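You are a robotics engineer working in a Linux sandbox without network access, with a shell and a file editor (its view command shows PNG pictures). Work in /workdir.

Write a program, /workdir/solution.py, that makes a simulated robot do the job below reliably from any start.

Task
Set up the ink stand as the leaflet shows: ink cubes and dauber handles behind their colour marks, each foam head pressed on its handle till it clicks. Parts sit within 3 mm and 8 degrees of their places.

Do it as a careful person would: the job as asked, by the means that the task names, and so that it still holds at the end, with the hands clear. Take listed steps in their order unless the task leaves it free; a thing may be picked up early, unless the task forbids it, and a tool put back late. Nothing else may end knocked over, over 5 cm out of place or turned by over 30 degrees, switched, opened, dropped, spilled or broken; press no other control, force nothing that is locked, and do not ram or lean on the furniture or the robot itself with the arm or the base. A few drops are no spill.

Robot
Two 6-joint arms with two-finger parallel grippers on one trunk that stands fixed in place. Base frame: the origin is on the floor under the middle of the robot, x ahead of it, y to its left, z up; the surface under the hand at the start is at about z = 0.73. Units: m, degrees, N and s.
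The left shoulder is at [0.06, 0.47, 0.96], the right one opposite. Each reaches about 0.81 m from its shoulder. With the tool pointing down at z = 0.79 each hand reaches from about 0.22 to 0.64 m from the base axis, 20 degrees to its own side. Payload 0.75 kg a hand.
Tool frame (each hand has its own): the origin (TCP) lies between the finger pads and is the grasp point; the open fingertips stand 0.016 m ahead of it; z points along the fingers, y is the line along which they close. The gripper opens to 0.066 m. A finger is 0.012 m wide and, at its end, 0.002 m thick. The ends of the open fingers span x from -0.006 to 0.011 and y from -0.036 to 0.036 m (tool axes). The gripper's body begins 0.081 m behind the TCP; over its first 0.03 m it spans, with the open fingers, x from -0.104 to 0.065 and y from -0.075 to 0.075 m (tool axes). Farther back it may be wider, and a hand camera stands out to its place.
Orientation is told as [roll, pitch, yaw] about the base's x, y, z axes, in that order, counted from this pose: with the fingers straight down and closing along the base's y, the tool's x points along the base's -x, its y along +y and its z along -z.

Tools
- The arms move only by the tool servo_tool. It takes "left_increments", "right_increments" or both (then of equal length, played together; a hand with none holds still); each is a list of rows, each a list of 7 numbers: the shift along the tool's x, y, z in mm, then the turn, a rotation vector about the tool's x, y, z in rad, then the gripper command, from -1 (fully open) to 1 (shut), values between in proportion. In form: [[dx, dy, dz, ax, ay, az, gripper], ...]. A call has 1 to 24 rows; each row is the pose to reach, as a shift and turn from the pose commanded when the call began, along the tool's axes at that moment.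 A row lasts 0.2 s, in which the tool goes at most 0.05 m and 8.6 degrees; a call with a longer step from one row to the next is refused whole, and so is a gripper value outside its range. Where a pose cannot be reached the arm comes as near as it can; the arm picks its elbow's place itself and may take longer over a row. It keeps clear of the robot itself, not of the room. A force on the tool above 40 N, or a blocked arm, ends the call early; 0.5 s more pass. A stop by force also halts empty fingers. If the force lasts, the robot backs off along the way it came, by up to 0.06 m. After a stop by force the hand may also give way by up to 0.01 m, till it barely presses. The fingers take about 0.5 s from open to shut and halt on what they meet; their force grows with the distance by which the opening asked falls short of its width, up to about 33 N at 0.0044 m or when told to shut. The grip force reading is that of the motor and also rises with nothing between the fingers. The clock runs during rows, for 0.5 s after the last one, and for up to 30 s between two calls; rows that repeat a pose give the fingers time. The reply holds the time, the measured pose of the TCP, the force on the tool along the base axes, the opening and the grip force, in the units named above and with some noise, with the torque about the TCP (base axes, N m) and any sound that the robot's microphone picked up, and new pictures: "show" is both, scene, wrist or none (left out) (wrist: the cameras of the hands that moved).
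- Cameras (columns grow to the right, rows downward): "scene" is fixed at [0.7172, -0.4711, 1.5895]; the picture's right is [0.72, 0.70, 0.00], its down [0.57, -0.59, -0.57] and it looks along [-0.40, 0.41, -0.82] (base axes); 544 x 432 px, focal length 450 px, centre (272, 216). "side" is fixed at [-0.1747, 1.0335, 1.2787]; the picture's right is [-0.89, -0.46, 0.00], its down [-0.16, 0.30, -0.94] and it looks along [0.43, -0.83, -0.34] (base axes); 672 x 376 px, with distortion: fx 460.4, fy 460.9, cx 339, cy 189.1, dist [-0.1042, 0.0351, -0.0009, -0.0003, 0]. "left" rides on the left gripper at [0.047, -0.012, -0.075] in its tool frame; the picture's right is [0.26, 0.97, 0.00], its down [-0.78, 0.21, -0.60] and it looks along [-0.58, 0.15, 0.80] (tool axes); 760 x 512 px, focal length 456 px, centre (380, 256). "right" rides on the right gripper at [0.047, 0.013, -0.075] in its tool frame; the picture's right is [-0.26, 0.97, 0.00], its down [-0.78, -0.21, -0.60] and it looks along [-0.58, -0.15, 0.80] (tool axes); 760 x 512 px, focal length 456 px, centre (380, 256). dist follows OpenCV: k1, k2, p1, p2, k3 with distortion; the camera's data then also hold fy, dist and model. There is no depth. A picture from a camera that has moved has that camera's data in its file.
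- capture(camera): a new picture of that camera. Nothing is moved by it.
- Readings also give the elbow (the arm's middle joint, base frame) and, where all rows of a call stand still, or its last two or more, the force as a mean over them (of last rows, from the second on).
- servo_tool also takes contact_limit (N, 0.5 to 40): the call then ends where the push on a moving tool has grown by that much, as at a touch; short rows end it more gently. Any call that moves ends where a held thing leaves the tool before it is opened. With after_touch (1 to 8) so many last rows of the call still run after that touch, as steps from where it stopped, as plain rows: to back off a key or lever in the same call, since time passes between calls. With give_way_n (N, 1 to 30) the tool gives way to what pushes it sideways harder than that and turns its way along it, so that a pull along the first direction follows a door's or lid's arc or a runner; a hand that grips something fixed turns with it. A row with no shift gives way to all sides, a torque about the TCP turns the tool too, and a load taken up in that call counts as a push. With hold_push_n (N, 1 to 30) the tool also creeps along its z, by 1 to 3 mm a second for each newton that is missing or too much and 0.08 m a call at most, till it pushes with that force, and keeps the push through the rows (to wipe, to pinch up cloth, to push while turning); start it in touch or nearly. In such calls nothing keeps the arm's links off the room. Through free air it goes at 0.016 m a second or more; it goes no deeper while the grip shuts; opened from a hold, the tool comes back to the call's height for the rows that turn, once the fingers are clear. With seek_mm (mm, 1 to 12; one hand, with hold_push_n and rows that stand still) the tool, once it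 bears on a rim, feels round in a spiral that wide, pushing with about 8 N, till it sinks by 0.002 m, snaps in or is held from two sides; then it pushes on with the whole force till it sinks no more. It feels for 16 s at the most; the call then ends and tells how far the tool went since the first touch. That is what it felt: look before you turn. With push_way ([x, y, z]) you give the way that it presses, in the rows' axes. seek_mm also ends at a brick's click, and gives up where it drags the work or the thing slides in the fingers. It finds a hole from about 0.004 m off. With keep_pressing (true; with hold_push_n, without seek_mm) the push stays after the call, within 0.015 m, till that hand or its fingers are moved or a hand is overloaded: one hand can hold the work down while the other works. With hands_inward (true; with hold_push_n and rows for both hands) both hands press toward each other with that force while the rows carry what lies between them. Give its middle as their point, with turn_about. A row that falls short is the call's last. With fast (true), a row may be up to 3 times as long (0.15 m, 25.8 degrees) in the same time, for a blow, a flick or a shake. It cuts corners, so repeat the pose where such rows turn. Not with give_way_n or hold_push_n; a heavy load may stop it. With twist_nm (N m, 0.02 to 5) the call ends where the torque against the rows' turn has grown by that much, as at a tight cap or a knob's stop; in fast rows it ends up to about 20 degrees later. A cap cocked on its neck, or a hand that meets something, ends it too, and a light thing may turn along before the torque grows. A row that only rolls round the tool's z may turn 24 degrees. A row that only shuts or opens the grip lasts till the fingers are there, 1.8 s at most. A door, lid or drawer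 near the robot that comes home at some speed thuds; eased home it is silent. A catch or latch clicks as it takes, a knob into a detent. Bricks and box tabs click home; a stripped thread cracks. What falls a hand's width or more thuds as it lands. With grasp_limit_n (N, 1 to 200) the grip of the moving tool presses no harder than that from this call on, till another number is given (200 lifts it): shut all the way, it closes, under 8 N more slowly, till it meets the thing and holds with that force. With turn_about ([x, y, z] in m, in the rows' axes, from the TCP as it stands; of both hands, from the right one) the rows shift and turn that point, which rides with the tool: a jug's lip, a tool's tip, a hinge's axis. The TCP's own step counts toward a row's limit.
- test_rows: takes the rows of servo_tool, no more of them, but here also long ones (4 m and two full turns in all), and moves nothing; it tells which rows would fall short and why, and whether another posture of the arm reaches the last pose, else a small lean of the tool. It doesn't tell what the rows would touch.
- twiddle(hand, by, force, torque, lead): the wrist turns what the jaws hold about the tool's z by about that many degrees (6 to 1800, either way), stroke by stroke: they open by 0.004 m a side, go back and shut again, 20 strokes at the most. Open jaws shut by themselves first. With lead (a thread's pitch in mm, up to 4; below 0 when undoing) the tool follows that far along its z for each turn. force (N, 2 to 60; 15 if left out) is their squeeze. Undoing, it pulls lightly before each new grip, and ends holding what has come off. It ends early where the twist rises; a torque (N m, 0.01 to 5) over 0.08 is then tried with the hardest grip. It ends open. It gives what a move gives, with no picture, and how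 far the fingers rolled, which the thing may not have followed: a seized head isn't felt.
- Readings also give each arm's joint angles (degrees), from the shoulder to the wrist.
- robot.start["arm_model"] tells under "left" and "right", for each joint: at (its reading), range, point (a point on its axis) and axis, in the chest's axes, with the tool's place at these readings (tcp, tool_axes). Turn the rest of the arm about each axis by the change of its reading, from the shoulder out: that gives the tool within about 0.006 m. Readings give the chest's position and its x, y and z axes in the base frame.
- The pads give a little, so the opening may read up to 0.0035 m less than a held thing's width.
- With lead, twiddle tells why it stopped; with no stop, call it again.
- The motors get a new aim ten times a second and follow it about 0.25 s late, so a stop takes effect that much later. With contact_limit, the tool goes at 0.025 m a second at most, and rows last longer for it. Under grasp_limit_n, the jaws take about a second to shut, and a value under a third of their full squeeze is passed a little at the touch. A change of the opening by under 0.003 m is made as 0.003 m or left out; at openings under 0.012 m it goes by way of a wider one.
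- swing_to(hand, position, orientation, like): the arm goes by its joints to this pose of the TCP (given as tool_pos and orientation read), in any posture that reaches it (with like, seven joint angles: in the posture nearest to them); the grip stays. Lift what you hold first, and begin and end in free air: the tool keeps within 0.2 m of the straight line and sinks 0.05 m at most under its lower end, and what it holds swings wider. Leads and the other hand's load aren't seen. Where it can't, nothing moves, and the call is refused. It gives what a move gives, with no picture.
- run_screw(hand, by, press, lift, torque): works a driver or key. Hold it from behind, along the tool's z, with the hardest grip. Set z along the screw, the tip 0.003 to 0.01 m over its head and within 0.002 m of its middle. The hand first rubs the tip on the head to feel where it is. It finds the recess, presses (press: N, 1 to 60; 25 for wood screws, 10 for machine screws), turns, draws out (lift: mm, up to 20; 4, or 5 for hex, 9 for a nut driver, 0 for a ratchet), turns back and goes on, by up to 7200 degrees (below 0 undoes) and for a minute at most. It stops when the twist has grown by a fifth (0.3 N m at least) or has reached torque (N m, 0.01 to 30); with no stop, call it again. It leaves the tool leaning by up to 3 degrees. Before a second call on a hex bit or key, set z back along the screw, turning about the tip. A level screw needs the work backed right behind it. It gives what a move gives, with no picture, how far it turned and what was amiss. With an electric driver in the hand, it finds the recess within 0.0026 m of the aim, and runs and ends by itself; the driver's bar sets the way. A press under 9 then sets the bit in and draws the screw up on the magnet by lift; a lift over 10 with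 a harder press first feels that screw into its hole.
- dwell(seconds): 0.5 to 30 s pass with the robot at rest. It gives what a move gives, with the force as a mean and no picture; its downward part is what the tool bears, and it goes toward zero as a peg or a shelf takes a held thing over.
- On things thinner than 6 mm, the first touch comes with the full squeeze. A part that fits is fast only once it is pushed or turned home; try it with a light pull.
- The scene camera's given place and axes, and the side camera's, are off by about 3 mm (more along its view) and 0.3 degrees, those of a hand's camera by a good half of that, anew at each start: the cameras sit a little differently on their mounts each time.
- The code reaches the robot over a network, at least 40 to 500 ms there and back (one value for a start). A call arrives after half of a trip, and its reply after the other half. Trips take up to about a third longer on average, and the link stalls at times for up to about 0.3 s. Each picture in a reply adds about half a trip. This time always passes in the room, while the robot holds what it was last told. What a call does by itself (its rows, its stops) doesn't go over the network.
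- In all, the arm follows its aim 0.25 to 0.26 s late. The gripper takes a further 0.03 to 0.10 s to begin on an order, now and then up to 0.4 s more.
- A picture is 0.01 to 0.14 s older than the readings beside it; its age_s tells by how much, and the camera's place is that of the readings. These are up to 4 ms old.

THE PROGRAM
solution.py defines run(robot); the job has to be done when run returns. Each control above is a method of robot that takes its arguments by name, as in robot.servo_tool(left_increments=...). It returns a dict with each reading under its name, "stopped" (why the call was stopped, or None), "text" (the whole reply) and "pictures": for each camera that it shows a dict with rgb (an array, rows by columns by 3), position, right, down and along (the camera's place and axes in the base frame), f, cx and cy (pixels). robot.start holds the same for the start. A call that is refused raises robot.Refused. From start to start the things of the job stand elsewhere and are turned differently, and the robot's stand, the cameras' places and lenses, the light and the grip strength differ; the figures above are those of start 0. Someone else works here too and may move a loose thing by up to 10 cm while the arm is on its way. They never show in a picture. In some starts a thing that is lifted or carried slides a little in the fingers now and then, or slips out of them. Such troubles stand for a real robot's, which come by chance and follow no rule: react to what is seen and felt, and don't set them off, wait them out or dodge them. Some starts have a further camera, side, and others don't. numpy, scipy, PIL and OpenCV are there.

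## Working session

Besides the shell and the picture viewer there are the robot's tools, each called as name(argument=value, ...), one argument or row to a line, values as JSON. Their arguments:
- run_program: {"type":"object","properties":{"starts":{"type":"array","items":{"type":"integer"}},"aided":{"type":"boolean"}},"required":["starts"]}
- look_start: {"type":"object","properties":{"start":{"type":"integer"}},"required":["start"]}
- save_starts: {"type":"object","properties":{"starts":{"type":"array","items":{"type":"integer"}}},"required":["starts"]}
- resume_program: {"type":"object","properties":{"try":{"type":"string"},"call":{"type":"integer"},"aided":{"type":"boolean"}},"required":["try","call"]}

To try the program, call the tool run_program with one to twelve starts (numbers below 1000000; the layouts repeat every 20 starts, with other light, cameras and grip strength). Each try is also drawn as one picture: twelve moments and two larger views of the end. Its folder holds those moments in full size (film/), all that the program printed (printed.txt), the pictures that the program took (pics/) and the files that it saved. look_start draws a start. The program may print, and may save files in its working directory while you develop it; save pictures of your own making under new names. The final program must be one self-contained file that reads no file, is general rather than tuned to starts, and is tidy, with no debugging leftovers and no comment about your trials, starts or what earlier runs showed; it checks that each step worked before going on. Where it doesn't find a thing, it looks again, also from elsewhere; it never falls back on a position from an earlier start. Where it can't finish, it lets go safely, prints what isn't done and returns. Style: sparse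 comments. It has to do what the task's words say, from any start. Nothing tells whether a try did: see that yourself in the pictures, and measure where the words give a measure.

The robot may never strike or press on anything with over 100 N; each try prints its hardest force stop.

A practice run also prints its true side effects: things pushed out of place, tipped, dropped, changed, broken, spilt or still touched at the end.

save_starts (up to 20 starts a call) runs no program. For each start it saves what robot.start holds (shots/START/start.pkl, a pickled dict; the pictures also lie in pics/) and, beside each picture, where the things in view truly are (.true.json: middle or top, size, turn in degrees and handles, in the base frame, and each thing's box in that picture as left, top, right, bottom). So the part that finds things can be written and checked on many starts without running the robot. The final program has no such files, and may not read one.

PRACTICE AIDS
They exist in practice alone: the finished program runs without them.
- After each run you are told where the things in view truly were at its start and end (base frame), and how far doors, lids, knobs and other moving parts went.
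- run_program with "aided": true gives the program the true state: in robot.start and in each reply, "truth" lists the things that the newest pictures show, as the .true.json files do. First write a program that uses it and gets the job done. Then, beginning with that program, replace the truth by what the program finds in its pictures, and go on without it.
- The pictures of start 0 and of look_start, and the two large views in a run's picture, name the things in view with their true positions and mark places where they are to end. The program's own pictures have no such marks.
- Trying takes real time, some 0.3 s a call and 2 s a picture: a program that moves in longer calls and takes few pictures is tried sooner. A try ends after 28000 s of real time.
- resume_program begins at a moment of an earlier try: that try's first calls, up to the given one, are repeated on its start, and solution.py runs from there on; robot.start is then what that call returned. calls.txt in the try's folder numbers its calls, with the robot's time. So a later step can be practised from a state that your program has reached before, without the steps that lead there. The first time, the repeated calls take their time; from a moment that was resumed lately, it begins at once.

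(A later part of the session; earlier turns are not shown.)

```bash
cd /workdir && ls && wc -l src/* && cat build.sh && cat src/a_core.py
```

```text
build.sh
dev
pics
runs
shots
solution.py
src
start0
v
  325 src/a_core.py
  266 src/b_things.py
  161 src/c_find.py
  193 src/d_hand.py
  251 src/e_plan.py
  149 src/f_scene.py
  504 src/g_job.py
 1849 total
#!/bin/bash
# ./build.sh [final | runs/NNN_startS/stateK.pkl]
cd /workdir; rm -f dev/RESUME
if [ "$1" = final ]; then cat src/*.py | grep -v '#D$' > solution.py
else cat src/*.py dev/overlay.py > solution.py; [ -n "$1" ] && echo $1 > dev/RESUME; fi
python -c "compile(open('solution.py').read(),'s','exec')"
import collections
import contextlib
import copy
import functools
import itertools
import re
from dataclasses import dataclass

import cv2
import numpy as np
from numpy.linalg import inv, norm
from scipy import ndimage
from scipy.optimize import linear_sum_assignment
from scipy.spatial.transform import Rotation

DEG, MM = np.pi / 180, 0.001
EX, EY, EZ = np.eye(3)
DOWN = np.diag([-1.0, 1.0, -1.0])
JOINTS = [0, 1, 3, 4, 5, 6]
GRID = 0.02
MAT_Z = 0.739
OPPONENT = np.array([[0.33, 0.34, 0.33], [1.2, -1.2, 0], [0.6, 0.6, -1.2]], 'f4')


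# ---------------------------------------------------------------- geometry

def rot(w):
    return cv2.Rodrigues(np.asarray(w, float))[0]


def log(R):
    return Rotation.from_matrix(R).as_rotvec()


def unit(v):
    return v / np.maximum(norm(v, axis=-1, keepdims=True), 1e-12)


def pose(p=(0, 0, 0), R=np.eye(3)):
    T = np.eye(4)
    T[:3, :3], T[:3, 3] = R, p
    return T


def flat_pose(x, y, z=0.0, yaw=0.0):
    return pose((x, y, z), rot(EZ * yaw))


def apply(T, P):
    return np.asarray(P) @ T[:3, :3].T + T[:3, 3]


def shifted(T, d):
    return pose(T[:3, 3] + d, T[:3, :3])


def nudged(T, x):
    return pose(T[:3, 3] + x[:3], rot(x[3:]) @ T[:3, :3])


def diff(A, B):
    return np.r_[A[:3, 3] - B[:3, 3], log(A[:3, :3] @ B[:3, :3].T)]


def yaw_of(T):
    return np.arctan2(T[1, 0], T[0, 0])


def wrap(a, period=2 * np.pi):
    return (a + period / 2) % period - period / 2


def angle(a, b):
    return np.arccos(np.clip(unit(a) @ unit(b), -1, 1))


def turn_onto(a, b):
    return rot(unit(np.cross(a, b) + 1e-10 * EX) * angle(a, b))


def robust(e, scale):
    return 1 / (1 + (e / scale) ** 2) ** 2


class Chain:
    def __init__(self, start, side):
        model = start['arm_model'][side]
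        chest = np.array([0, 0, start['chest position'][2]])
        self.at = np.radians(model['at'])[JOINTS]
        self.limits = np.radians(model['range'])[JOINTS]
        self.points = np.array(model['point'])[JOINTS] + chest
        self.axes = unit(np.array(model['axis'])[JOINTS])
        axes = Rotation.from_matrix(np.array(model['tool_axes']).T).as_matrix()
        self.tool = pose(np.array(model['tcp']) + chest, axes)
        self.shoulder = self.points[1]
        self.hand_length = norm(self.tool[:3, 3] - self.points[4])

    def frames(self, q):
        R, t, axes, points = np.eye(3), np.zeros(3), np.empty((6, 3)), np.empty((6, 3))
        for i in range(6):
            axes[i], points[i] = R @ self.axes[i], R @ self.points[i] + t
            R = R @ rot(self.axes[i] * (q[i] - self.at[i]))
            t = points[i] - R @ self.points[i]
        return pose(t, R) @ self.tool, axes, points

    def fk(self, q):
        return self.frames(q)[0]

    def jacobian(self, q):
        T, axes, points = self.frames(q)
        return T, np.vstack([np.cross(axes, T[:3, 3] - points).T, axes.T])

    def ik(self, T, q):
        q = np.array(q, float)
        for _ in range(50):
            now, J = self.jacobian(q)
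            e = diff(T, now)
            if np.abs(e).max() < 2e-6:
                return q
            step = np.linalg.solve(J.T @ J + 1e-6 * np.eye(6), J.T @ e)
            q += step * min(1, 0.35 / np.abs(step).max())
        return None


# ---------------------------------------------------------------- pictures

def camera_pose(pic):
    axes = np.array([pic['right'], pic['down'], pic['along']]).T
    return pose(pic['position'], Rotation.from_matrix(axes).as_matrix())


class View:
    """A picture with the pose T of its camera in the mat's frame (z = 0 on the mat)."""

    def __init__(self, pic, T):
        self.rgb, self.T = np.ascontiguousarray(pic['rgb']), T
        self.f, self.centre = pic['f'], np.array([pic['cx'], pic['cy']]) - 0.5
        self.image = cv2.GaussianBlur(self.rgb.astype('f4') @ OPPONENT.T, (0, 0), 0.8)
        self.hidden, self.chroma = np.zeros(self.rgb.shape[:2], bool), None

    @property
    def eye(self):
        return self.T[:3, 3]

    def at(self, T):
        other = copy.copy(self)
        other.T = T
        return other

    def local_rays(self, uv):
        return np.c_[(np.atleast_2d(uv) - self.centre) / self.f, np.ones(len(np.atleast_2d(uv)))]

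    def project(self, P):
        C = (np.asarray(P) - self.eye) @ self.T[:3, :3]
        return C[..., :2] / np.maximum(C[..., 2:], 1e-3) * self.f + self.centre

    def on_plane(self, uv, z):
        d = self.local_rays(uv) @ self.T[:3, :3].T
        return self.eye + d * (z - self.eye[2]) / np.minimum(d[:, 2:], -1e-3)

    def sample(self, uv, image=None):
        image = self.image if image is None else image
        uv = np.asarray(uv, 'f4')
        flat = uv.reshape(-1, 1, 2) if uv.ndim < 3 else uv
        out = cv2.remap(image, flat, None, cv2.INTER_LINEAR, borderMode=cv2.BORDER_REPLICATE)
        return out.reshape(uv.shape[:-1] + image.shape[2:])

    def sees(self, uv, margin=4):
        h, w = self.hidden.shape
        u, v = uv[..., 0], uv[..., 1]
        inside = (u > margin) & (u < w - 1 - margin) & (v > margin) & (v < h - 1 - margin)
        return inside & ~self.hidden[np.clip(v + 0.5, 0, h - 1).astype(int),
                                     np.clip(u + 0.5, 0, w - 1).astype(int)]


def grid_ridges(view):
    """Points and normals of the thin bright lines on the grey mat."""
    G = cv2.GaussianBlur(np.log(view.rgb.astype('f4').mean(2) + 10), (0, 0), 1.2)
    gx, gy = (cv2.Sobel(G, cv2.CV_32F, *o) / 8 for o in ((1, 0), (0, 1)))
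    xx, xy, yy = (cv2.Sobel(G, cv2.CV_32F, *o) / 4 for o in ((2, 0), (1, 1), (0, 2)))
    low = (xx + yy) / 2 - np.hypot((xx - yy) / 2, xy)
    w = np.maximum(-low, 0) * (xx + yy < 0)
    th = np.arctan2(cv2.GaussianBlur(-2 * xy * w, (0, 0), 2.5),
                    cv2.GaussianBlur((yy - xx) * w, (0, 0), 2.5)) / 2
    nx, ny = np.cos(th), np.sin(th)
    bend = xx * nx * nx + 2 * xy * nx * ny + yy * ny * ny
    t = -(gx * nx + gy * ny) / np.minimum(bend, -1e-6)
    r, g, b = cv2.split(cv2.medianBlur(view.rgb, 7).astype('f4'))
    grey = (r < 1.3 * b) & (r > 0.62 * b) & (np.abs(2 * g / (r + b + 1) - 1) < 0.12) & (g > 35) & (g < 225)
    ok = cv2.erode((grey & ~view.hidden).astype('u1'), np.ones((5, 5), 'u1'), borderValue=0) > 0
    ok &= (bend < -0.005) & (bend < 0.8 * low) & (np.abs(t * nx) < 0.55) & (np.abs(t * ny) < 0.55)
    v, u = np.nonzero(ok)
    n = np.c_[nx[ok], ny[ok]]
    uv = np.c_[u, v] + t[ok][:, None] * n
    if len(uv) == 0:
        return uv, n
    keep = np.linspace(0, len(uv) - 1, min(len(uv), 30000)).astype(int)
    uv, n = uv[keep], n[keep]
    before, at, after = (view.sample(uv + k * n, G) for k in (-4, 0, 4))
    lo, hi = at - np.maximum(before, after), at - np.minimum(before, after)
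    keep = (lo > 0.018) & (lo > 0.4 * hi)
    return uv[keep], n[keep]


def line_planes(view, uv, n):
    return unit(np.cross(view.local_rays(uv), np.c_[-n[:, 1], n[:, 0], np.zeros(len(n))]))


def refine_on_grid(view, uv, n, T, prior, info, scales):
    """Camera pose that puts the ridge points on grid lines: (pose, information, share, count)."""
    rays, planes = view.local_rays(uv), line_planes(view, uv, n)
    M = planes @ T[:3, :3].T
    across = (np.abs(M[:, 1]) >= np.abs(M[:, 0])).astype(int)
    keep = (np.abs(M[:, :2]).min(1) < 0.09) & ((rays @ T[2, :3]) < -0.3)
    rays, across = rays[keep], across[keep]
    if len(rays) < 60:
        return None
    i, E = np.arange(len(rays)), np.eye(3)[across]
    for scale in scales:
        d = rays @ T[:3, :3].T
        s = (d[:, :2] / -d[:, 2:])[i, across]
        slope = (E + s[:, None] * EZ) / -d[:, 2:]
        pixel = T[2, 3] * norm((slope @ T[:3, :3])[:, :2], axis=1) / view.f
        e = wrap(T[:2, 3][across] + T[2, 3] * s, GRID) / pixel
        J = np.c_[E + s[:, None] * EZ, T[2, 3] * np.cross(d, slope)] / pixel[:, None]
        Jw = J * robust(e, scale)[:, None] * 0.5
        T = nudged(T, np.linalg.solve(Jw.T @ J + info, info @ diff(prior, T) - Jw.T @ e))
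    return T, Jw.T @ J, np.mean(np.abs(e) < 1), np.sum(np.abs(e) < 1)


def search_grid(view, uv, n, T):
    """Lock onto the grid from a pose that may be off by several degrees."""
    if len(uv) < 400:
        return None
    planes, R = line_planes(view, uv, n), T[:3, :3]
    line = np.cross(planes @ R.T, EZ)
    R = rot(-EZ * np.angle(np.exp(4j * np.arctan2(line[:, 1], line[:, 0])).sum()) / 4) @ R
    for scale in (0.15, 0.1, 0.07, 0.05, 0.035, 0.035, 0.025, 0.025):
        M = planes @ R.T
        E = np.eye(3)[(np.abs(M[:, 1]) < np.abs(M[:, 0])).astype(int)]
        e, J = (M * E).sum(1), np.cross(M, E)
        Jw = J * robust(e, scale)[:, None]
        R = rot(-np.linalg.solve(Jw.T @ J + 0.1 * np.eye(3), Jw.T @ e)) @ R
    keep = np.nonzero((np.abs(e) < 0.08) & (view.local_rays(uv) @ R[2] < -0.3))[0]
    if len(keep) < 300:
        return None
    keep = keep[np.linspace(0, len(keep) - 1, 700).astype(int)]
    rays, across = view.local_rays(uv[keep]), E[keep, 0].astype(int)
    heights = T[2, 3] + np.arange(-0.024, 0.025, 0.002)
    best = (0, None)
    for a in np.arange(-3, 3.1, 0.5) * DEG:
        for b in np.arange(-3, 3.1, 0.5) * DEG:
            Q = rot((a, b, 0)) @ R
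            d = rays @ Q.T
            s = (d[:, :2] / -d[:, 2:])[np.arange(len(d)), across]
            sums = np.exp(2j * np.pi / GRID * heights[:, None] * s) @ np.eye(2)[across]
            k = np.abs(sums).sum(1).argmax()
            if np.abs(sums[k]).sum() > best[0]:
                xy = T[:2, 3] + wrap(-np.angle(sums[k]) / (2 * np.pi) * GRID - T[:2, 3], GRID)
                best = np.abs(sums[k]).sum(), pose((*xy, heights[k]), Q)
    return refine_on_grid(view, uv, n, best[1], best[1], np.eye(6), (3, 2, 1.5, 1, 0.7, 0.5, 0.5))


class Calibration:
    """True tool and camera poses in the mat's frame from the joint readings.

    x: joint offsets (6), shift and turn of the arm's foot (6), of the camera's mount (6)."""
    PRIOR = np.r_[np.array([0.01, 0.7, 0.7, 4, 2.5, 4]) * DEG, 0.05, 0.05, 0.008, 0.3 * DEG, 0.3 * DEG,
                  10 * DEG, [0.002] * 3, [0.2 * DEG] * 3]
    PLAY = np.diag(np.r_[[0.0007] * 3, [0.17 * DEG] * 3] ** 2)

    def __init__(self, chain, mount):
        self.chain, self.nominal_mount = chain, mount
        self.x, self.P = np.zeros(18), np.diag(self.PRIOR ** 2)
        self.count = 0

    def foot(self, x=None):
        x = self.x if x is None else x
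        return pose(x[6:9] + self.chain.shoulder - EZ * MAT_Z, rot(x[9:12])) @ pose(-self.chain.shoulder)

    def mount(self, x=None):
        return nudged(self.nominal_mount, (self.x if x is None else x)[12:])

    def tool(self, q, x=None):
        x = self.x if x is None else x
        return self.foot(x) @ self.chain.fk(q + x[:6])

    def joints(self, T, near):
        q = self.chain.ik(inv(self.foot()) @ T, near + self.x[:6])
        return None if q is None else q - self.x[:6]

    def camera(self, q, x=None):
        x = self.x if x is None else x
        T = self.tool(q, x) @ self.mount(x)
        return T, np.array([diff(self.tool(q, y) @ self.mount(y), T) for y in x + 1e-5 * np.eye(18)]).T / 1e-5

    def learn(self, q, seen, info):
        x, noise = self.x, self.PLAY + inv(info + np.eye(6))
        for _ in range(3 if self.count < 6 else 1):
            T, H = self.camera(q, x)
            K = self.P @ H.T @ inv(H @ self.P @ H.T + noise)
            x = self.x + K @ (diff(seen, T) + H @ (x - self.x))
        self.x, self.P = x, self.P - K @ H @ self.P
        self.count += 1

    def locate(self, view, q, learn=True):
        """Set the view's pose from the readings and the mat's grid."""
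        T, H = self.camera(q)
        info = inv(H @ self.P @ H.T + self.PLAY)
        view.T, view.locked, view.firm = T, False, False
        uv, n = grid_ridges(view)
        fit = None
        if self.count >= 2 and len(uv):
            fit = refine_on_grid(view, uv, n, T, T, info, (8, 6, 4, 3, 2, 1.5, 1, 0.7, 0.5, 0.5))
        if (fit is None or fit[2] < 0.8) and self.count < 8:
            fit = search_grid(view, uv, n, T)
        if fit is None or fit[2] < (0.7 if fit[3] > 600 else 0.76) or fit[3] < 150:
            return
        options = [shifted(fit[0], (i * GRID, j * GRID, 0)) for i in (-1, 0, 1) for j in (-1, 0, 1)]
        misfits = [diff(o, T) @ info @ diff(o, T) for o in options]
        if min(misfits) < 150:
            view.T, view.locked = options[np.argmin(misfits)], True
            view.firm = fit[3] > 600 and min(misfits) < 60
            if learn and view.firm:
                self.learn(q, view.T, fit[1])
```

```bash
cd /workdir && cat src/f_scene.py
```

```text
# ---------------------------------------------------------------- what is where

STAGES = [[(RAIL, None)]] + [[(shape, colour) for colour in range(6)] for shape in (HANDLE, HEAD, CUBE)]


class Scene:
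    def __init__(self):
        self.things, self.clues = [], []
        self.bounds = self.home = None

    def get(self, shape, colour=None):
        return next((t for t in self.things if t.shape is shape and t.colour == colour), None)

    @property
    def base(self):
        return self.get(BASE)

    @property
    def stand(self):
        return [t for t in self.things if t.seated or t.shape is BASE]

    def without(self, thing):
        other = copy.copy(self)
        other.things = [t for t in self.things if t is not thing]
        return other

    def place_of(self, thing):
        if thing.shape is RAIL:
            return self.base.T @ pose(MM * np.array([0, RAIL_Y, POST]))
        y, z = {HANDLE: (RAIL_Y, FLOOR), HEAD: (RAIL_Y, FLOOR + COLLAR), CUBE: (POCKET_Y, FLOOR)}[thing.shape]
        return self.base.T @ pose(MM * np.array([SLOTS[thing.colour], y, z]))

    def taker(self, thing):
        """The part that the thing goes into or onto."""
        return {HANDLE: self.get(RAIL), HEAD: self.get(HANDLE, thing.colour)}.get(thing.shape, self.base)

    def ready(self, thing):
        return self.taker(thing) in self.stand

    def move_base(self, T):
        change = T @ inv(self.base.T)
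        for thing in self.stand:
            thing.T = change @ thing.T

    def clearance(self, P, spared=()):
        """Distance to the things, to the robot's stand, and to the leaflet and whatever stands beside the mat."""
        d = clearance(P, [t for t in self.things if t not in spared])
        x, y, z = np.moveaxis(P, -1, 0)
        d = np.minimum(d, np.maximum(x - 0.19, z - 0.1))
        if self.bounds is not None:
            (_, right), (far, left) = self.bounds
            d = np.minimum(d, 0.87 * (far + 0.045 + 0.55 * z - x))
            d = np.minimum(d, np.maximum(np.minimum(y - right, left - y) + 0.075, z - 0.085))
        return d

    def name_colours(self, shape):
        """Share out the colours that are still open among the loose parts of this shape."""
        parts = [t for t in self.things if t.shape is shape and not t.seated]
        colours = sorted(set(range(6)) - {t.colour for t in self.things if t.shape is shape and t.seated})
        misfit = np.array([[3 if p.paint is None else min(hue_misfit(p.paint, k), 20) for k in colours] for p in parts])
        for part in parts:
            part.colour = None
        if parts and colours:
            pairs = list(zip(*linear_sum_assignment(misfit + [[6 * (1 - p.score)] for p in parts])))
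            for i, k in pairs:
                if misfit[i, k] < 2.5:
                    parts[i].colour = colours[k]
            if all(self.get(shape, k) for k in colours):
                self.things = [t for t in self.things if t not in parts or t.colour is not None]

    def missing(self):
        return [key for key in itertools.chain(*STAGES) if self.get(*key) is None]

    def find(self, views, area):
        """Add the missing things that these views show, in their places or loose in the area."""
        self.things = [t for t in self.things if t.colour is not None or t.shape in (BASE, RAIL)]
        for shape, colour in self.missing():
            thing = Thing(shape, np.eye(4), colour)
            if self.ready(thing) and self.sight_seated(thing, views):
                self.things.append(thing)
        if self.get(RAIL) is None:
            self.things += filter(None, [find_rail(views, self.things)])
        rests = [rest for rest in UPRIGHT if any(shape is rest[0] for shape, _ in self.missing())]
        self.things += find_parts(views, self.things, rests, area, 8 + len(self.missing()))
        for shape in (HANDLE, HEAD, CUBE):
            self.name_colours(shape)

    def sight_base(self, view):
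        """Follow the base, and correct the camera by it where the grid does not; False if it is not where it was."""
        seen, others = copy.copy(self.base), self.without(self.base).things
        if len(visible_edges(seen, view, others)[0]) < 70:
            return True
        quality, _ = fit(seen, [view], others, stiffness((0.6, 0.6, 0.4 if view.firm else 0.6), (0.12, 0.12, 0.15)), 0.002)
        if quality < 0.66:
            other = copy.copy(self.base)
            search(other, [view], others, square(0.009, 0.001), np.arange(-3, 3.1, 0.5) * DEG, 2.5)
            better, _ = fit(other, [view], others, stiffness((4, 4, 0.4), (0.12, 0.12, 1.5)), 0.002)
            if better > max(quality + 0.14, 0.62):
                quality, seen = better, other
        trace('  base', round(quality, 2), mm(diff(seen.T, self.base.T)[:3]), deg(diff(seen.T, self.base.T)[3:]), view.locked + view.firm)  #D
        if quality > 0.5:
            level = flat_pose(*seen.T[:2, 3], 0, yaw_of(seen.T)) if view.firm else self.base.T
            view.T = level @ inv(seen.T) @ view.T
            self.move_base(level)
        return quality > 0.38

    def sight_seated(self, thing, views):
        """Whether the views show the thing in its place; if so, it is noted there."""
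        goal = nearest_twin(thing.shape, self.place_of(thing), thing.T)
        guesses, others = [Thing(thing.shape, goal) for _ in range(3)], self.without(thing).things
        views, snug = facing(views, guesses[0].middle, -150), stiffness(1.5, (0.6, 0.6, 1 if thing.shape.period else 0))
        fits = [fit(seen, views, others, snug, reach) for seen, reach in zip(guesses, (0.001, 0.002, 0.003))]
        (quality, count), seen = max(zip(fits, guesses), key=lambda f: f[0])
        top = pose(MM * np.array(HOLDS[thing.shape].point))
        off, tint = diff(seen.T @ top, goal @ top), None if thing.shape is RAIL else paint(seen, views, others)
        surety = quality * min(count / 45, 1) - 0.5 * laid_bare(self.taker(thing) or self.base, views, others, seen)
        if quality > 0.3 or len(views) < 2: trace('seated', thing, round(quality, 2), count, mm(off[:3]), deg(off[3:]), None if tint is None else (int(np.angle(tint) / DEG % 360), round(abs(tint), 2)), 'sure', round(surety, 2))  #D
        if (surety < 0.3 or norm(off[:2]) > 0.0028 or norm(off[3:]) > 5 * DEG
                or abs(off[2]) > (0.0045 if thing.shape is HEAD else 0.0022)
                or tint is not None and (abs(tint) < 0.12 or hue_misfit(tint, thing.colour) > 6)):
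            return False
        thing.T, thing.seated, thing.proud = shifted(goal, off[:3] * (0.7, 0.7, 0)), True, off[2]
        return True

    def revise(self, view, spared=()):
        """Forget the things that should be plain in the view and are not; gives where they were."""
        gone = []
        for thing in self.things:
            if thing.shape is BASE or thing in spared or not facing([view], thing.middle, -150):
                continue
            others = self.without(thing).things
            count = len(visible_edges(thing, view, others)[0])
            share = count / max(len(visible_edges(thing, view, others if thing.seated else [], unhidden)[0]), 1)
            if count < 40 or share < (0.25 if thing.shape is RAIL else 0.6) or unit(view.eye - thing.middle)[2] < 0.5:
                continue
            seen = copy.copy(thing)
            quality, _ = fit(seen, [view], others, stiffness((2, 2, 0), (0, 0, 3)), 0.003)
            if quality < 0.45: trace('  doubt', thing, round(quality, 2), count, mm(diff(seen.T, thing.T)[:2]))  #D
            if quality < 0.3:
                gone.append(thing)
        for thing in gone:
            self.forget(thing)
        return gone

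    def forget(self, thing):
        self.things = self.without(thing).things
        self.clues.append(thing.middle)
```

```bash
cd /workdir && cat src/g_job.py
```

```text
# ---------------------------------------------------------------- the job

class Job:
    def __init__(self, robot):
        self.hands = [Hand(robot, side) for side in ('left', 'right')]
        self.scene, self.area = Scene(), None
        self.hand = self.load = self.held = None  # the hand at work, what it holds, and that in its tool frame
        self.pressed, self.tries = set(), collections.Counter()
        self.handicaps = collections.defaultdict(collections.Counter)  # for hands that failed to put a part in

    # ---- moving and looking

    def park(self, hand):
        goal = pose((0.3, hand.sign * 0.44, 0.27), tool_axes(-hand.sign * 10 * DEG, 0))
        hand.follow(plan_way(hand, self.scene, goal))

    def use(self, hand):
        for other in self.hands:
            if other is not hand and self.hand in (None, other):
                self.park(other)
        self.hand = hand

    def travel(self, goal):
        self.carry()
        self.hand.follow(plan_way(self.hand, self.scene, goal, self.load), 0.025 if self.load else 0.04)

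    def carry(self):
        if self.load:
            self.load.T = self.hand.tool @ self.held

    def look(self):
        view = self.hand.look()
        self.carry()
        view.sound = self.scene.base is None or self.scene.sight_base(view)
        self.hand.trust(view)
        self.carry()
        return view

    def explore(self, hands, cells, views, steepest=1.0):
        """One more picture of the cells, from where the views so far show them least."""
        def covered(view):
            slope = unit(view.eye - cells)[:, 2]
            return view.sees(view.project(cells), 25) * np.clip(4 * slope - 2.4, 0, 1) * (slope <= steepest)

        need, options = np.prod([np.ones(len(cells))] + [1 - 0.7 * covered(view) for view in views], 0), []
        for hand in hands:
            mount = hand.cal.mount()
            for x, y, heading, tilt in itertools.product(np.arange(0.28, 0.53, 0.06), np.arange(-0.06, 0.45, 0.06),
                                                         (-75, -40, -5, 30), (-18, 3, 20)):
                T = pose((x, hand.sign * y, 0.21), tool_axes(hand.sign * heading * DEG, tilt * DEG))
                if hand.stretch(T) < REACH - 0.012:
                    view = hand.view.at(T @ mount)
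                    fresh = np.clip(min([norm(view.eye - v.eye) for v in views] + [1]) / 0.08, 0.01, 1)
                    options.append((covered(view) @ need * fresh * (1.5 if hand is self.hand else 1), hand, T))
        hand, T = next((hand, T) for _, hand, T in sorted(options, key=lambda o: -o[0]) if hand.joints(T) is not None)
        self.use(hand)
        self.travel(T)
        view = self.look()
        if self.load:
            view.hidden |= silhouette(view, [self.load.corners], 25)
        return view

    def survey(self):
        """Calibrate both arms on the mat, give them one frame by way of the base, and find everything."""
        views, bases = [], []
        for hand in self.hands:
            side = sorted((-0.05 - hand.sign * 0.06, -0.05 + hand.sign * 0.4))
            cells, own, base = lattice((0.26, 0.64), side, (0.02, 0.02), step=0.02), [], None
            while base is None:
                if len(own) == 16:
                    raise Trouble('the base was not found')
                own.append(self.explore([hand], cells, own))
                if len(own) >= 6 and hand.cal.count >= 4:
                    for view in own:
                        hand.cal.locate(view, view.q, learn=False)
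                    base = find_base([view for view in own if view.locked])
            bases.append(base)
            shift = np.round((bases[0].T - base.T)[:3, 3] / GRID) * GRID
            hand.cal.x[6:9] += shift
            hand.slack = np.eye(4)
            views += [view.at(shifted(view.T, shift)) for view in own if view.locked]
        fit(bases[0], views, [])
        self.scene.things.append(bases[0])
        x, y, _ = self.scene.home = bases[0].T[:3, 3]
        self.area = np.array([(max(x - 0.27, 0.2), x + 0.17), (y - 0.5, y + 0.5)])
        self.scene.find(views, self.area)
        self.hunt(self.area, views, 12)
        corners = np.vstack([thing.corners[:, :2] for thing in self.scene.things])
        self.scene.bounds = corners.min(0), corners.max(0)
        trace('survey', ' '.join(f'{t}:{t.T[0, 3] * 1e3:.0f},{t.T[1, 3] * 1e3:.0f}' for t in self.scene.things))  #D

    def wanted(self):
        return [key for key in self.scene.missing() if self.tries[key] < TRIES]

    def hunt(self, area, views, most):
        """Take further pictures of the area till nothing is missing."""
        for k in range(most):
            if not self.wanted():
                return
            trace('missing', [(s.name, c) for s, c in self.scene.missing()])  #D
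            unnamed = [t.middle for t in self.scene.things if t.colour is None and t.shape not in (BASE, RAIL)]
            cells = (np.array(unnamed), views, 0.9) if unnamed and k % 3 < 2 else (self.cells(area), views)
            views.append(self.explore(self.free_hands(), *cells))
            self.scene.find(views, area)
            show(views[-1], self.scene.things)  #D

    def cells(self, area):
        return lattice(*area, (0.02, 0.02), step=0.02)

    def free_hands(self):
        return [self.hand] if self.load else self.hands

    def around(self, points, span):
        low, high = np.min(points, 0)[:2] - span, np.max(points, 0)[:2] + span
        return np.clip(np.c_[low, high], self.area[:, :1], self.area[:, 1:])

    def review(self):
        """Bring the scene up to date about the spots where something went wrong."""
        scene, views = self.scene, []
        for _ in range(2):
            views.append(self.explore(self.free_hands(), self.cells(self.around(scene.clues, 0.08)), views))
        if not all(view.sound for view in views):
            self.refind_base(views)
        for view in views:
            scene.revise(view, [self.load])
        area = self.around(scene.clues, 0.135)
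        scene.find(views, area)
        show(views[-1], scene.things)  #D
        self.hunt(area, views, 4)
        self.hunt(self.area, views, 10)
        scene.clues.clear()
        for key in self.wanted():
            self.tries[key] += TRIES // 2

    def refind_base(self, views):
        for _ in range(6):
            views.append(self.explore(self.free_hands(), self.cells(self.around(self.scene.base.corners, 0.03)), views))
            riders = [Thing(t.shape, inv(self.scene.base.T) @ t.T) for t in self.scene.things if t.seated]
            base = find_base([view for view in views if view.locked], riders)
            if base is not None:
                trace('base found again', mm(diff(base.T, self.scene.base.T)[:3]), deg(diff(base.T, self.scene.base.T)[5]))  #D
                return self.scene.move_base(base.T)
        raise Trouble('the base was not found')

    # ---- handling

    def holding(self, thing):
        return abs(self.hand.width - HOLDS[thing.shape].width * MM + 0.001) < 0.004

    def pick(self, thing, plan):
        hand, scene = plan.hand, self.scene
        trace('PLAN', thing, hand, round(plan.cost, 2), 'tilt', deg(np.arcsin(plan.grasp[0, 2])), mm(plan.grasp[:3, 3]), mm(plan.width), 'to', mm(plan.end[:3, 3]))  #D
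        self.use(hand)
        hand.set_width(plan.width)
        twin, before = inv(thing.T) @ plan.start, plan.start @ plan.grasp @ pose(-EZ * APPROACH)
        self.travel(before)
        view = self.look()
        if thing.shape is not BASE:
            self.sight_target(thing, view)
        if scene.revise(view, [thing]) or norm(diff(thing.T @ twin, plan.start) * (1, 1, 1, 0.05, 0.05, 0.05)) > 0.006:
            raise Trouble('something has been moved')
        thing.T = thing.T @ twin
        tool = thing.T @ plan.grasp
        hand.settle(tool @ pose(-EZ * 0.018), 0.0025, tries=3)
        hand.settle(shifted(tool, EZ * 0.003), 0.0015, tries=2)
        hand.settle(tool, 0.0009, tries=3)
        hand.set_width(0)
        trace('shut', hand.width, hand.reply[hand.side + '_grip_force'])  #D
        if not self.holding(thing):
            scene.clues.append(thing.middle)
            raise Trouble(f'the {thing} is not in the fingers')
        held = inv(hand.tool) @ thing.T
        self.load, self.held = thing, shifted(held, -EY * apply(held, plan.grasp[:3, 3])[1])

    def sight_target(self, thing, view):
        others, best = self.scene.without(thing).things, (0, None)
        loose = stiffness((3, 3, 0), (0, 0, 6 if thing.shape.period else 0))
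        for span in (0.002, 0.014):
            seen = copy.copy(thing)
            search(seen, [view], others, square(span, 0.001), width=2)
            quality, count = fit(seen, [view], others, loose)
            best = max(best, (quality, seen.T), key=lambda b: b[0])
            trace('target', thing, round(quality, 2), count, mm(diff(seen.T, thing.T)[:3]), view.locked)  #D
            if quality > 0.58:
                break
        show(view, self.scene.things)  #D
        if best[0] < 0.45:
            self.scene.forget(thing)
            raise Trouble(f'the {thing} is not where it was')
        thing.T = best[1]

    def sight_load(self, view):
        """Measure how the load sits in the fingers; it may have slid or turned between them."""
        thing, tool, best = self.load, self.hand.tool, (0, None)
        others, axes = self.scene.without(thing).things, tool[:3, :3]
        for reach, wide in ((0.001, False), (0.003, False), (0.002, True)):
            seen = copy.copy(thing)
            if wide:
                turns = np.arange(-24, 25, 3) * DEG if thing.shape is not RAIL else np.arange(-12, 13, 1) * DEG
                search(seen, [view], others, square(0.016, 0.00125)[:, [0, 2, 1]] @ axes.T, turns, 3, axes[:, 1])
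            loose = stiffness((1.5, 0.6, 1.5), (0.8, 1.5, 0.8 + 1.2 * bool(thing.shape.period)), axes, (tool - seen.T)[:3, 3])
            quality, count = fit(seen, [view], others, loose, reach)
            doubt = 0.03 * wide + 8 * norm(seen.middle - thing.middle)
            best = max(best, (quality * min(count / 25, 1) - doubt, seen.T), key=lambda b: b[0])
            trace('load', thing, round(quality, 2), count, mm(diff(seen.T, thing.T)[:3] @ axes), deg(diff(seen.T, thing.T)[3:] @ axes), mm(apply(inv(tool) @ seen.T, MM * np.array(HOLDS[thing.shape].point))))  #D
            if best[0] > 0.73:
                break
        if best[0] < 0.35 or not self.holding(thing):
            show(view, self.scene.things)  #D
            raise Trouble(f'the {thing} has slipped')
        thing.T, self.held = best[1], inv(tool) @ best[1]

    def sight_place(self, view):
        """Where the load has to go, by the part that takes it."""
        scene, thing = self.scene, self.load
        taker, goal = scene.taker(thing), scene.place_of(thing)
        if not view.sound:
            raise Trouble('the base is not where it was')
        if taker is scene.base:
            return goal
        home = nearest_twin(taker.shape, scene.place_of(taker), taker.T)
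        seen = Thing(taker.shape, shifted(home, 0.5 * (taker.T - home)[:3, 3]))
        quality, count = fit(seen, [view], scene.without(taker).things, stiffness((0.6, 0.6, 0), (0, 0, 0.2 * (taker.shape is RAIL))), 0.002)
        trace('taker', taker, round(quality, 2), count, mm(diff(seen.T, home)[:3]), deg(diff(seen.T, home)[5]))  #D
        if count > 25 and quality < 0.25:
            raise Trouble(f'the {taker} is not where it was')
        return seen.T @ inv(home) @ goal

    def over(self, goal, height):
        """The tool pose that has the load this high over the goal, leant a little at the end of the reach."""
        T = shifted(goal, EZ * height)
        lean = np.r_[0, 0, 0, unit(np.cross(EZ, self.hand.shoulder - T[:3, 3])) * 0.25 * DEG]
        for _ in range(10):
            if self.hand.stretch(T @ inv(self.held)) > REACH - 0.003:
                T = nudged(T, lean)
        return T @ inv(self.held)

    def suiting(self, goals):
        goal = plan_put(self.hand, self.scene, self.load, inv(self.held), goals)
        if goal is None:
            raise Trouble(f'the {self.load} cannot be put there as it is held')
        return goal

    def insert(self, goal):
        """Put the load into its place."""
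        hand, thing = self.hand, self.load
        rim = HOLDS[thing.shape].entry * MM
        self.travel(self.over(goal, rim + 0.013))
        for _ in range(5):
            before, view = self.held, self.look()
            self.sight_load(view)
            goal = nearest_twin(thing.shape, self.sight_place(view), goal)
            show(view, self.scene.things)  #D
            if norm(diff(self.held, before) * (1, 1, 1, 0.07, 0.07, 0.07)) > 0.004:
                goal = self.suiting([goal])
                self.travel(self.over(goal, rim + 0.013))
                continue
            tips = apply(self.held, MM * np.outer(PINS if thing.shape is RAIL else [0], EX))
            hand.clicked, place = False, inv(self.scene.base.T) @ goal
            with contextlib.suppress(Stopped):
                hand.settle(self.over(goal, rim + 0.006), 0.0014, tips)
                hand.settle(self.over(goal, rim + 0.002), 0.0008, tips)
                self.lower(goal, rim)
                if thing.shape is HEAD:
                    self.push(self.over(goal, 0.002), (6, 10, 14))
            view = self.look()
            self.sight_load(view)
            off = diff(thing.T, self.scene.base.T @ place)
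            trace('in?', mm(off[:3]), deg(off[3:]), hand.clicked)  #D
            show(view, self.scene.things)  #D
            if thing.shape is HEAD and hand.clicked:
                self.pressed.add(thing.colour)
                return
            if off[2] < {HEAD: 0.0042, CUBE: 0.0035}.get(thing.shape, 0.005) and norm(off[:2]) < 0.0025:
                return
            hand.lift(rim + 0.011 - off[2])
        raise Trouble(f'the {thing} does not go in')

    def lower(self, goal, rim):
        """Sink the load; where it bears on the rim, slide it about the middle till it drops in."""
        shape, height, aside, stalls = self.load.shape, rim + 0.002, np.zeros(3), 0
        while height > (0.0038 if shape is HEAD else 0.0015) and stalls < (9 if height > 0.004 else 2):
            step = (0.003 if height > rim - 0.003 else 0.011) + 0.0004 * stalls
            target = self.over(shifted(goal, aside), max(min(height, rim) - step, -0.002))
            self.hand.move(target, shake=SHAKE * (shape is not RAIL))
            self.carry()
            off = (self.load.T - goal)[:3, 3]
            trace('  lower', mm(aside[:2]), mm(off), np.round(self.hand.reply[self.hand.side + '_ft_force']))  #D
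            if off[2] > height - 0.001:
                stalls += 1
                aside = rot(EZ * 2.4 * stalls) @ EX * 0.0003 * stalls - np.clip(off, -0.002, 0.002) * (1, 1, 0)
            elif off[2] < rim - 0.002:
                aside = np.zeros(3)
            height = min(height, off[2])

    def push(self, T, forces):
        """Press down at T harder and harder, till it clicks or the hand slides off."""
        hand = self.hand
        for force in forces:
            heard = hand.clicked
            hand.press(T, force)
            off = (hand.tool - T)[:3, 3]
            trace('  press', force, mm(off), np.round(hand.reply[hand.side + '_ft_force']), hand.clicked)  #D
            if heard or norm(off[:2]) > 0.005 or off[2] < -0.006:
                break
        hand.press(hand.tool, 0)

    def release(self):
        """Let go, draw back and look."""
        thing, hand = self.load, self.hand
        self.carry()
        self.load = None
        hand.set_width(hand.width + HOLDS[thing.shape].gaps[1] * MM)
        hand.lift(thing.corners[:, 2].max() + 0.03 - hand.tool[2, 3])
        return self.look()

    def put_down(self, spot):
        """Stand the load on the mat."""
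        hand, thing = self.hand, self.load
        self.travel(self.over(spot, 0.012))
        self.sight_load(self.look())
        hand.settle(self.over(spot, 0.005), 0.002, self.held[None, :3, 3], 2)
        for height in (0, -0.001, -0.003):
            hand.move(self.over(spot, height), shake=0)
            self.carry()
            if thing.T[2, 3] < 0.0012:
                break
        self.held = inv(hand.tool) @ flat_pose(*thing.T[:2, 3], 0, yaw_of(thing.T))
        self.sight_target(thing, self.release())

    def drag(self):
        """Draw the base a little nearer where its places are hard to reach."""
        plan, base = plan_drag(self.hands, self.scene), self.scene.base
        if plan is not None:
            self.pick(base, plan)
            self.load = None
            aim = shifted(self.hand.tool, (plan.end - base.T)[:3, 3])
            for _ in range(3):
                self.hand.move(aim, 0.005, 0)
                moved = self.hand.tool @ self.held
                aim = shifted(aim, np.clip(0.7 * (plan.end - moved)[:3, 3], -0.005, 0.005) * (1, 1, 0))
                trace('  dragging', mm(diff(moved, plan.end)[:3]), np.round(self.hand.reply[self.hand.side + '_ft_force']))  #D
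            self.hand.press(self.hand.tool, 0)
            self.scene.move_base(flat_pose(*moved[:2, 3], 0, yaw_of(moved)))
            trace('dragged', mm(diff(moved, plan.end)[:3]), deg(diff(moved, plan.end)[3:]))  #D
            self.hand.set_width(plan.width)
            self.hand.lift(0.06)
            view = self.look()
            show(view, self.scene.things)  #D
            if not view.sound:
                raise Trouble('the base is not where it should be')

    def press_head(self, head):
        """Press a head that sits on its peg home with the shut fingertips."""
        options = []
        for hand, tilt, T in itertools.product(self.hands, TILTS, twins(HEAD, head.T)):
            grasp = pose(EZ * 0.024, tool_axes(0, tilt * DEG)) @ pose(-MM * np.array([3 + np.clip(0.6 * tilt, -5, 5), 0, 16]))
            poses = [T @ grasp, shifted(T @ grasp, EZ * 0.02)]
            cost = (tilt / 20) ** 2 + (hand is not self.hand) + norm(diff(poses[0], hand.tool)[3:]) ** 2 / 6
            options.append((cost + pose_cost(hand, self.scene.without(head), head, poses, 0.0), hand, inv(head.T) @ poses[0]))
        cost, hand, grasp = min(options, key=lambda o: o[0])
        if cost == np.inf:
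            raise Trouble(f'the {head} cannot be pressed')
        self.use(hand)
        self.travel(shifted(head.T @ grasp, EZ * 0.018))
        self.check_seated(head, self.look())
        T = shifted(head.T @ grasp, EZ * head.proud)
        hand.set_width(0)
        hand.settle(shifted(T, EZ * 0.004), 0.0012)
        hand.clicked = False
        with contextlib.suppress(Stopped):
            self.push(T, (6, 12, 17, 22, 26, 30, 34))
        hand.lift(0.022)
        hand.set_width(0.04)
        self.check_seated(head, self.look())
        if hand.clicked or head.proud < 0.0008:
            self.pressed.add(head.colour)

    def check_seated(self, thing, view):
        seated = self.scene.sight_seated(thing, [view])
        show(view, self.scene.things)  #D
        if not seated:
            self.scene.forget(thing)
            raise Trouble(f'the {thing} is not seen in its place')

    def install(self, thing):
        """Put the thing in its place, or else where the next move can."""
        key = thing.shape, thing.colour
        if not thing.seated:
            plan = plan_step(self.hands, self.scene, thing, self.handicaps[key])
            if plan is None:
                self.tries[key] += 2
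                return print(f'no way to take the {thing} to its place')
            self.pick(thing, plan)
            if plan.end[2, 3] < FLOOR * MM / 2:
                return self.put_down(plan.end)
            self.handicaps[key][plan.hand] += 1.5
            self.insert(plan.end)
            self.check_seated(thing, self.release())
        if thing.shape is HEAD and thing.colour not in self.pressed:
            self.press_head(thing)

    def recover(self):
        """Get the hand free and the scene up to date."""
        hand, scene = self.hand, self.scene
        scene.clues.append(hand.tool[:3, 3])
        if self.load and not self.holding(self.load):
            self.carry()
            scene.forget(self.load)
            self.load = None
        if not self.load:
            hand.set_width(max(hand.width + 0.006, 0.034))
        hand.lift(0.05)
        self.review()
        if self.load:
            self.set_aside()

    def set_aside(self):
        here = self.hand.tool
        self.put_down(self.suiting(sorted(free_spots(self.scene, self.load), key=lambda T: norm((T - here)[:2, 3]))[:40]))

    def attempt(self, step, *args):
        try:
            return step(*args)
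        except Trouble as trouble:
            print(trouble)
            trace('TROUBLE', trouble)  #D
        for _ in range(3):
            try:
                return self.recover()
            except Trouble as trouble:
                print(trouble)
                trace('TROUBLE', trouble)  #D
        raise Trouble('the hand could not be freed')

    # ---- the order of work

    def done(self, key):
        thing = self.scene.get(*key)
        return thing is not None and thing.seated and (thing.shape is not HEAD or thing.colour in self.pressed)

    def next_step(self):
        for stage in STAGES:
            keys = [key for key in stage if not self.done(key) and self.tries[key] < TRIES
                    and self.scene.ready(Thing(key[0], None, key[1]))]
            if keys:
                return min(keys, key=lambda key: self.tries[key])
        return None

    def inspect(self):
        """Look the whole stand over, and take up again whatever is not in its place."""
        scene, views = self.scene, []
        parts = [thing for thing in scene.things if thing.seated]
        while parts and len(views) < 8:
            views.append(self.explore(self.hands, np.array([thing.middle for thing in parts]), views, 0.93))
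            show(views[-1], scene.things)  #D
            if len(views) > 2:
                parts = [thing for thing in parts if not scene.sight_seated(thing, views)]
        for thing in parts:
            scene.forget(thing)
            self.tries[thing.shape, thing.colour] += 1
        if scene.clues:
            raise Trouble('not everything is seen in its place')

    def work(self):
        if self.scene.base is None:
            self.survey()
        for _ in range(3):
            while key := self.next_step():
                checkpoint(self)  #D
                if key[0] in (RAIL, HANDLE) and not any(self.tries[other] for other in STAGES[key[0] is HANDLE]):
                    self.attempt(self.drag)
                self.tries[key] += 1
                thing = self.scene.get(*key)
                self.attempt(self.install, thing) if thing else self.attempt(self.recover)
            self.attempt(self.inspect)
            if not self.next_step():
                break

    def finish(self):
        for step in (self.set_aside, self.release):
            if self.load:
                with contextlib.suppress(Trouble):
                    step()
        for hand in self.hands:
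            with contextlib.suppress(Trouble):
                self.park(hand)
        undone = [str(Thing(shape, None, colour)) for shape, colour in itertools.chain(*STAGES) if not self.done((shape, colour))]
        print('Not done: ' + ', '.join(undone) if undone else 'The ink stand is set up.')


TRIES = 8


def run(robot):
    job = Job(robot)
    job = resumed(job, robot)  #D
    try:
        job.work()
    except Trouble as trouble:
        print('Giving up:', trouble)
    job.finish()
```

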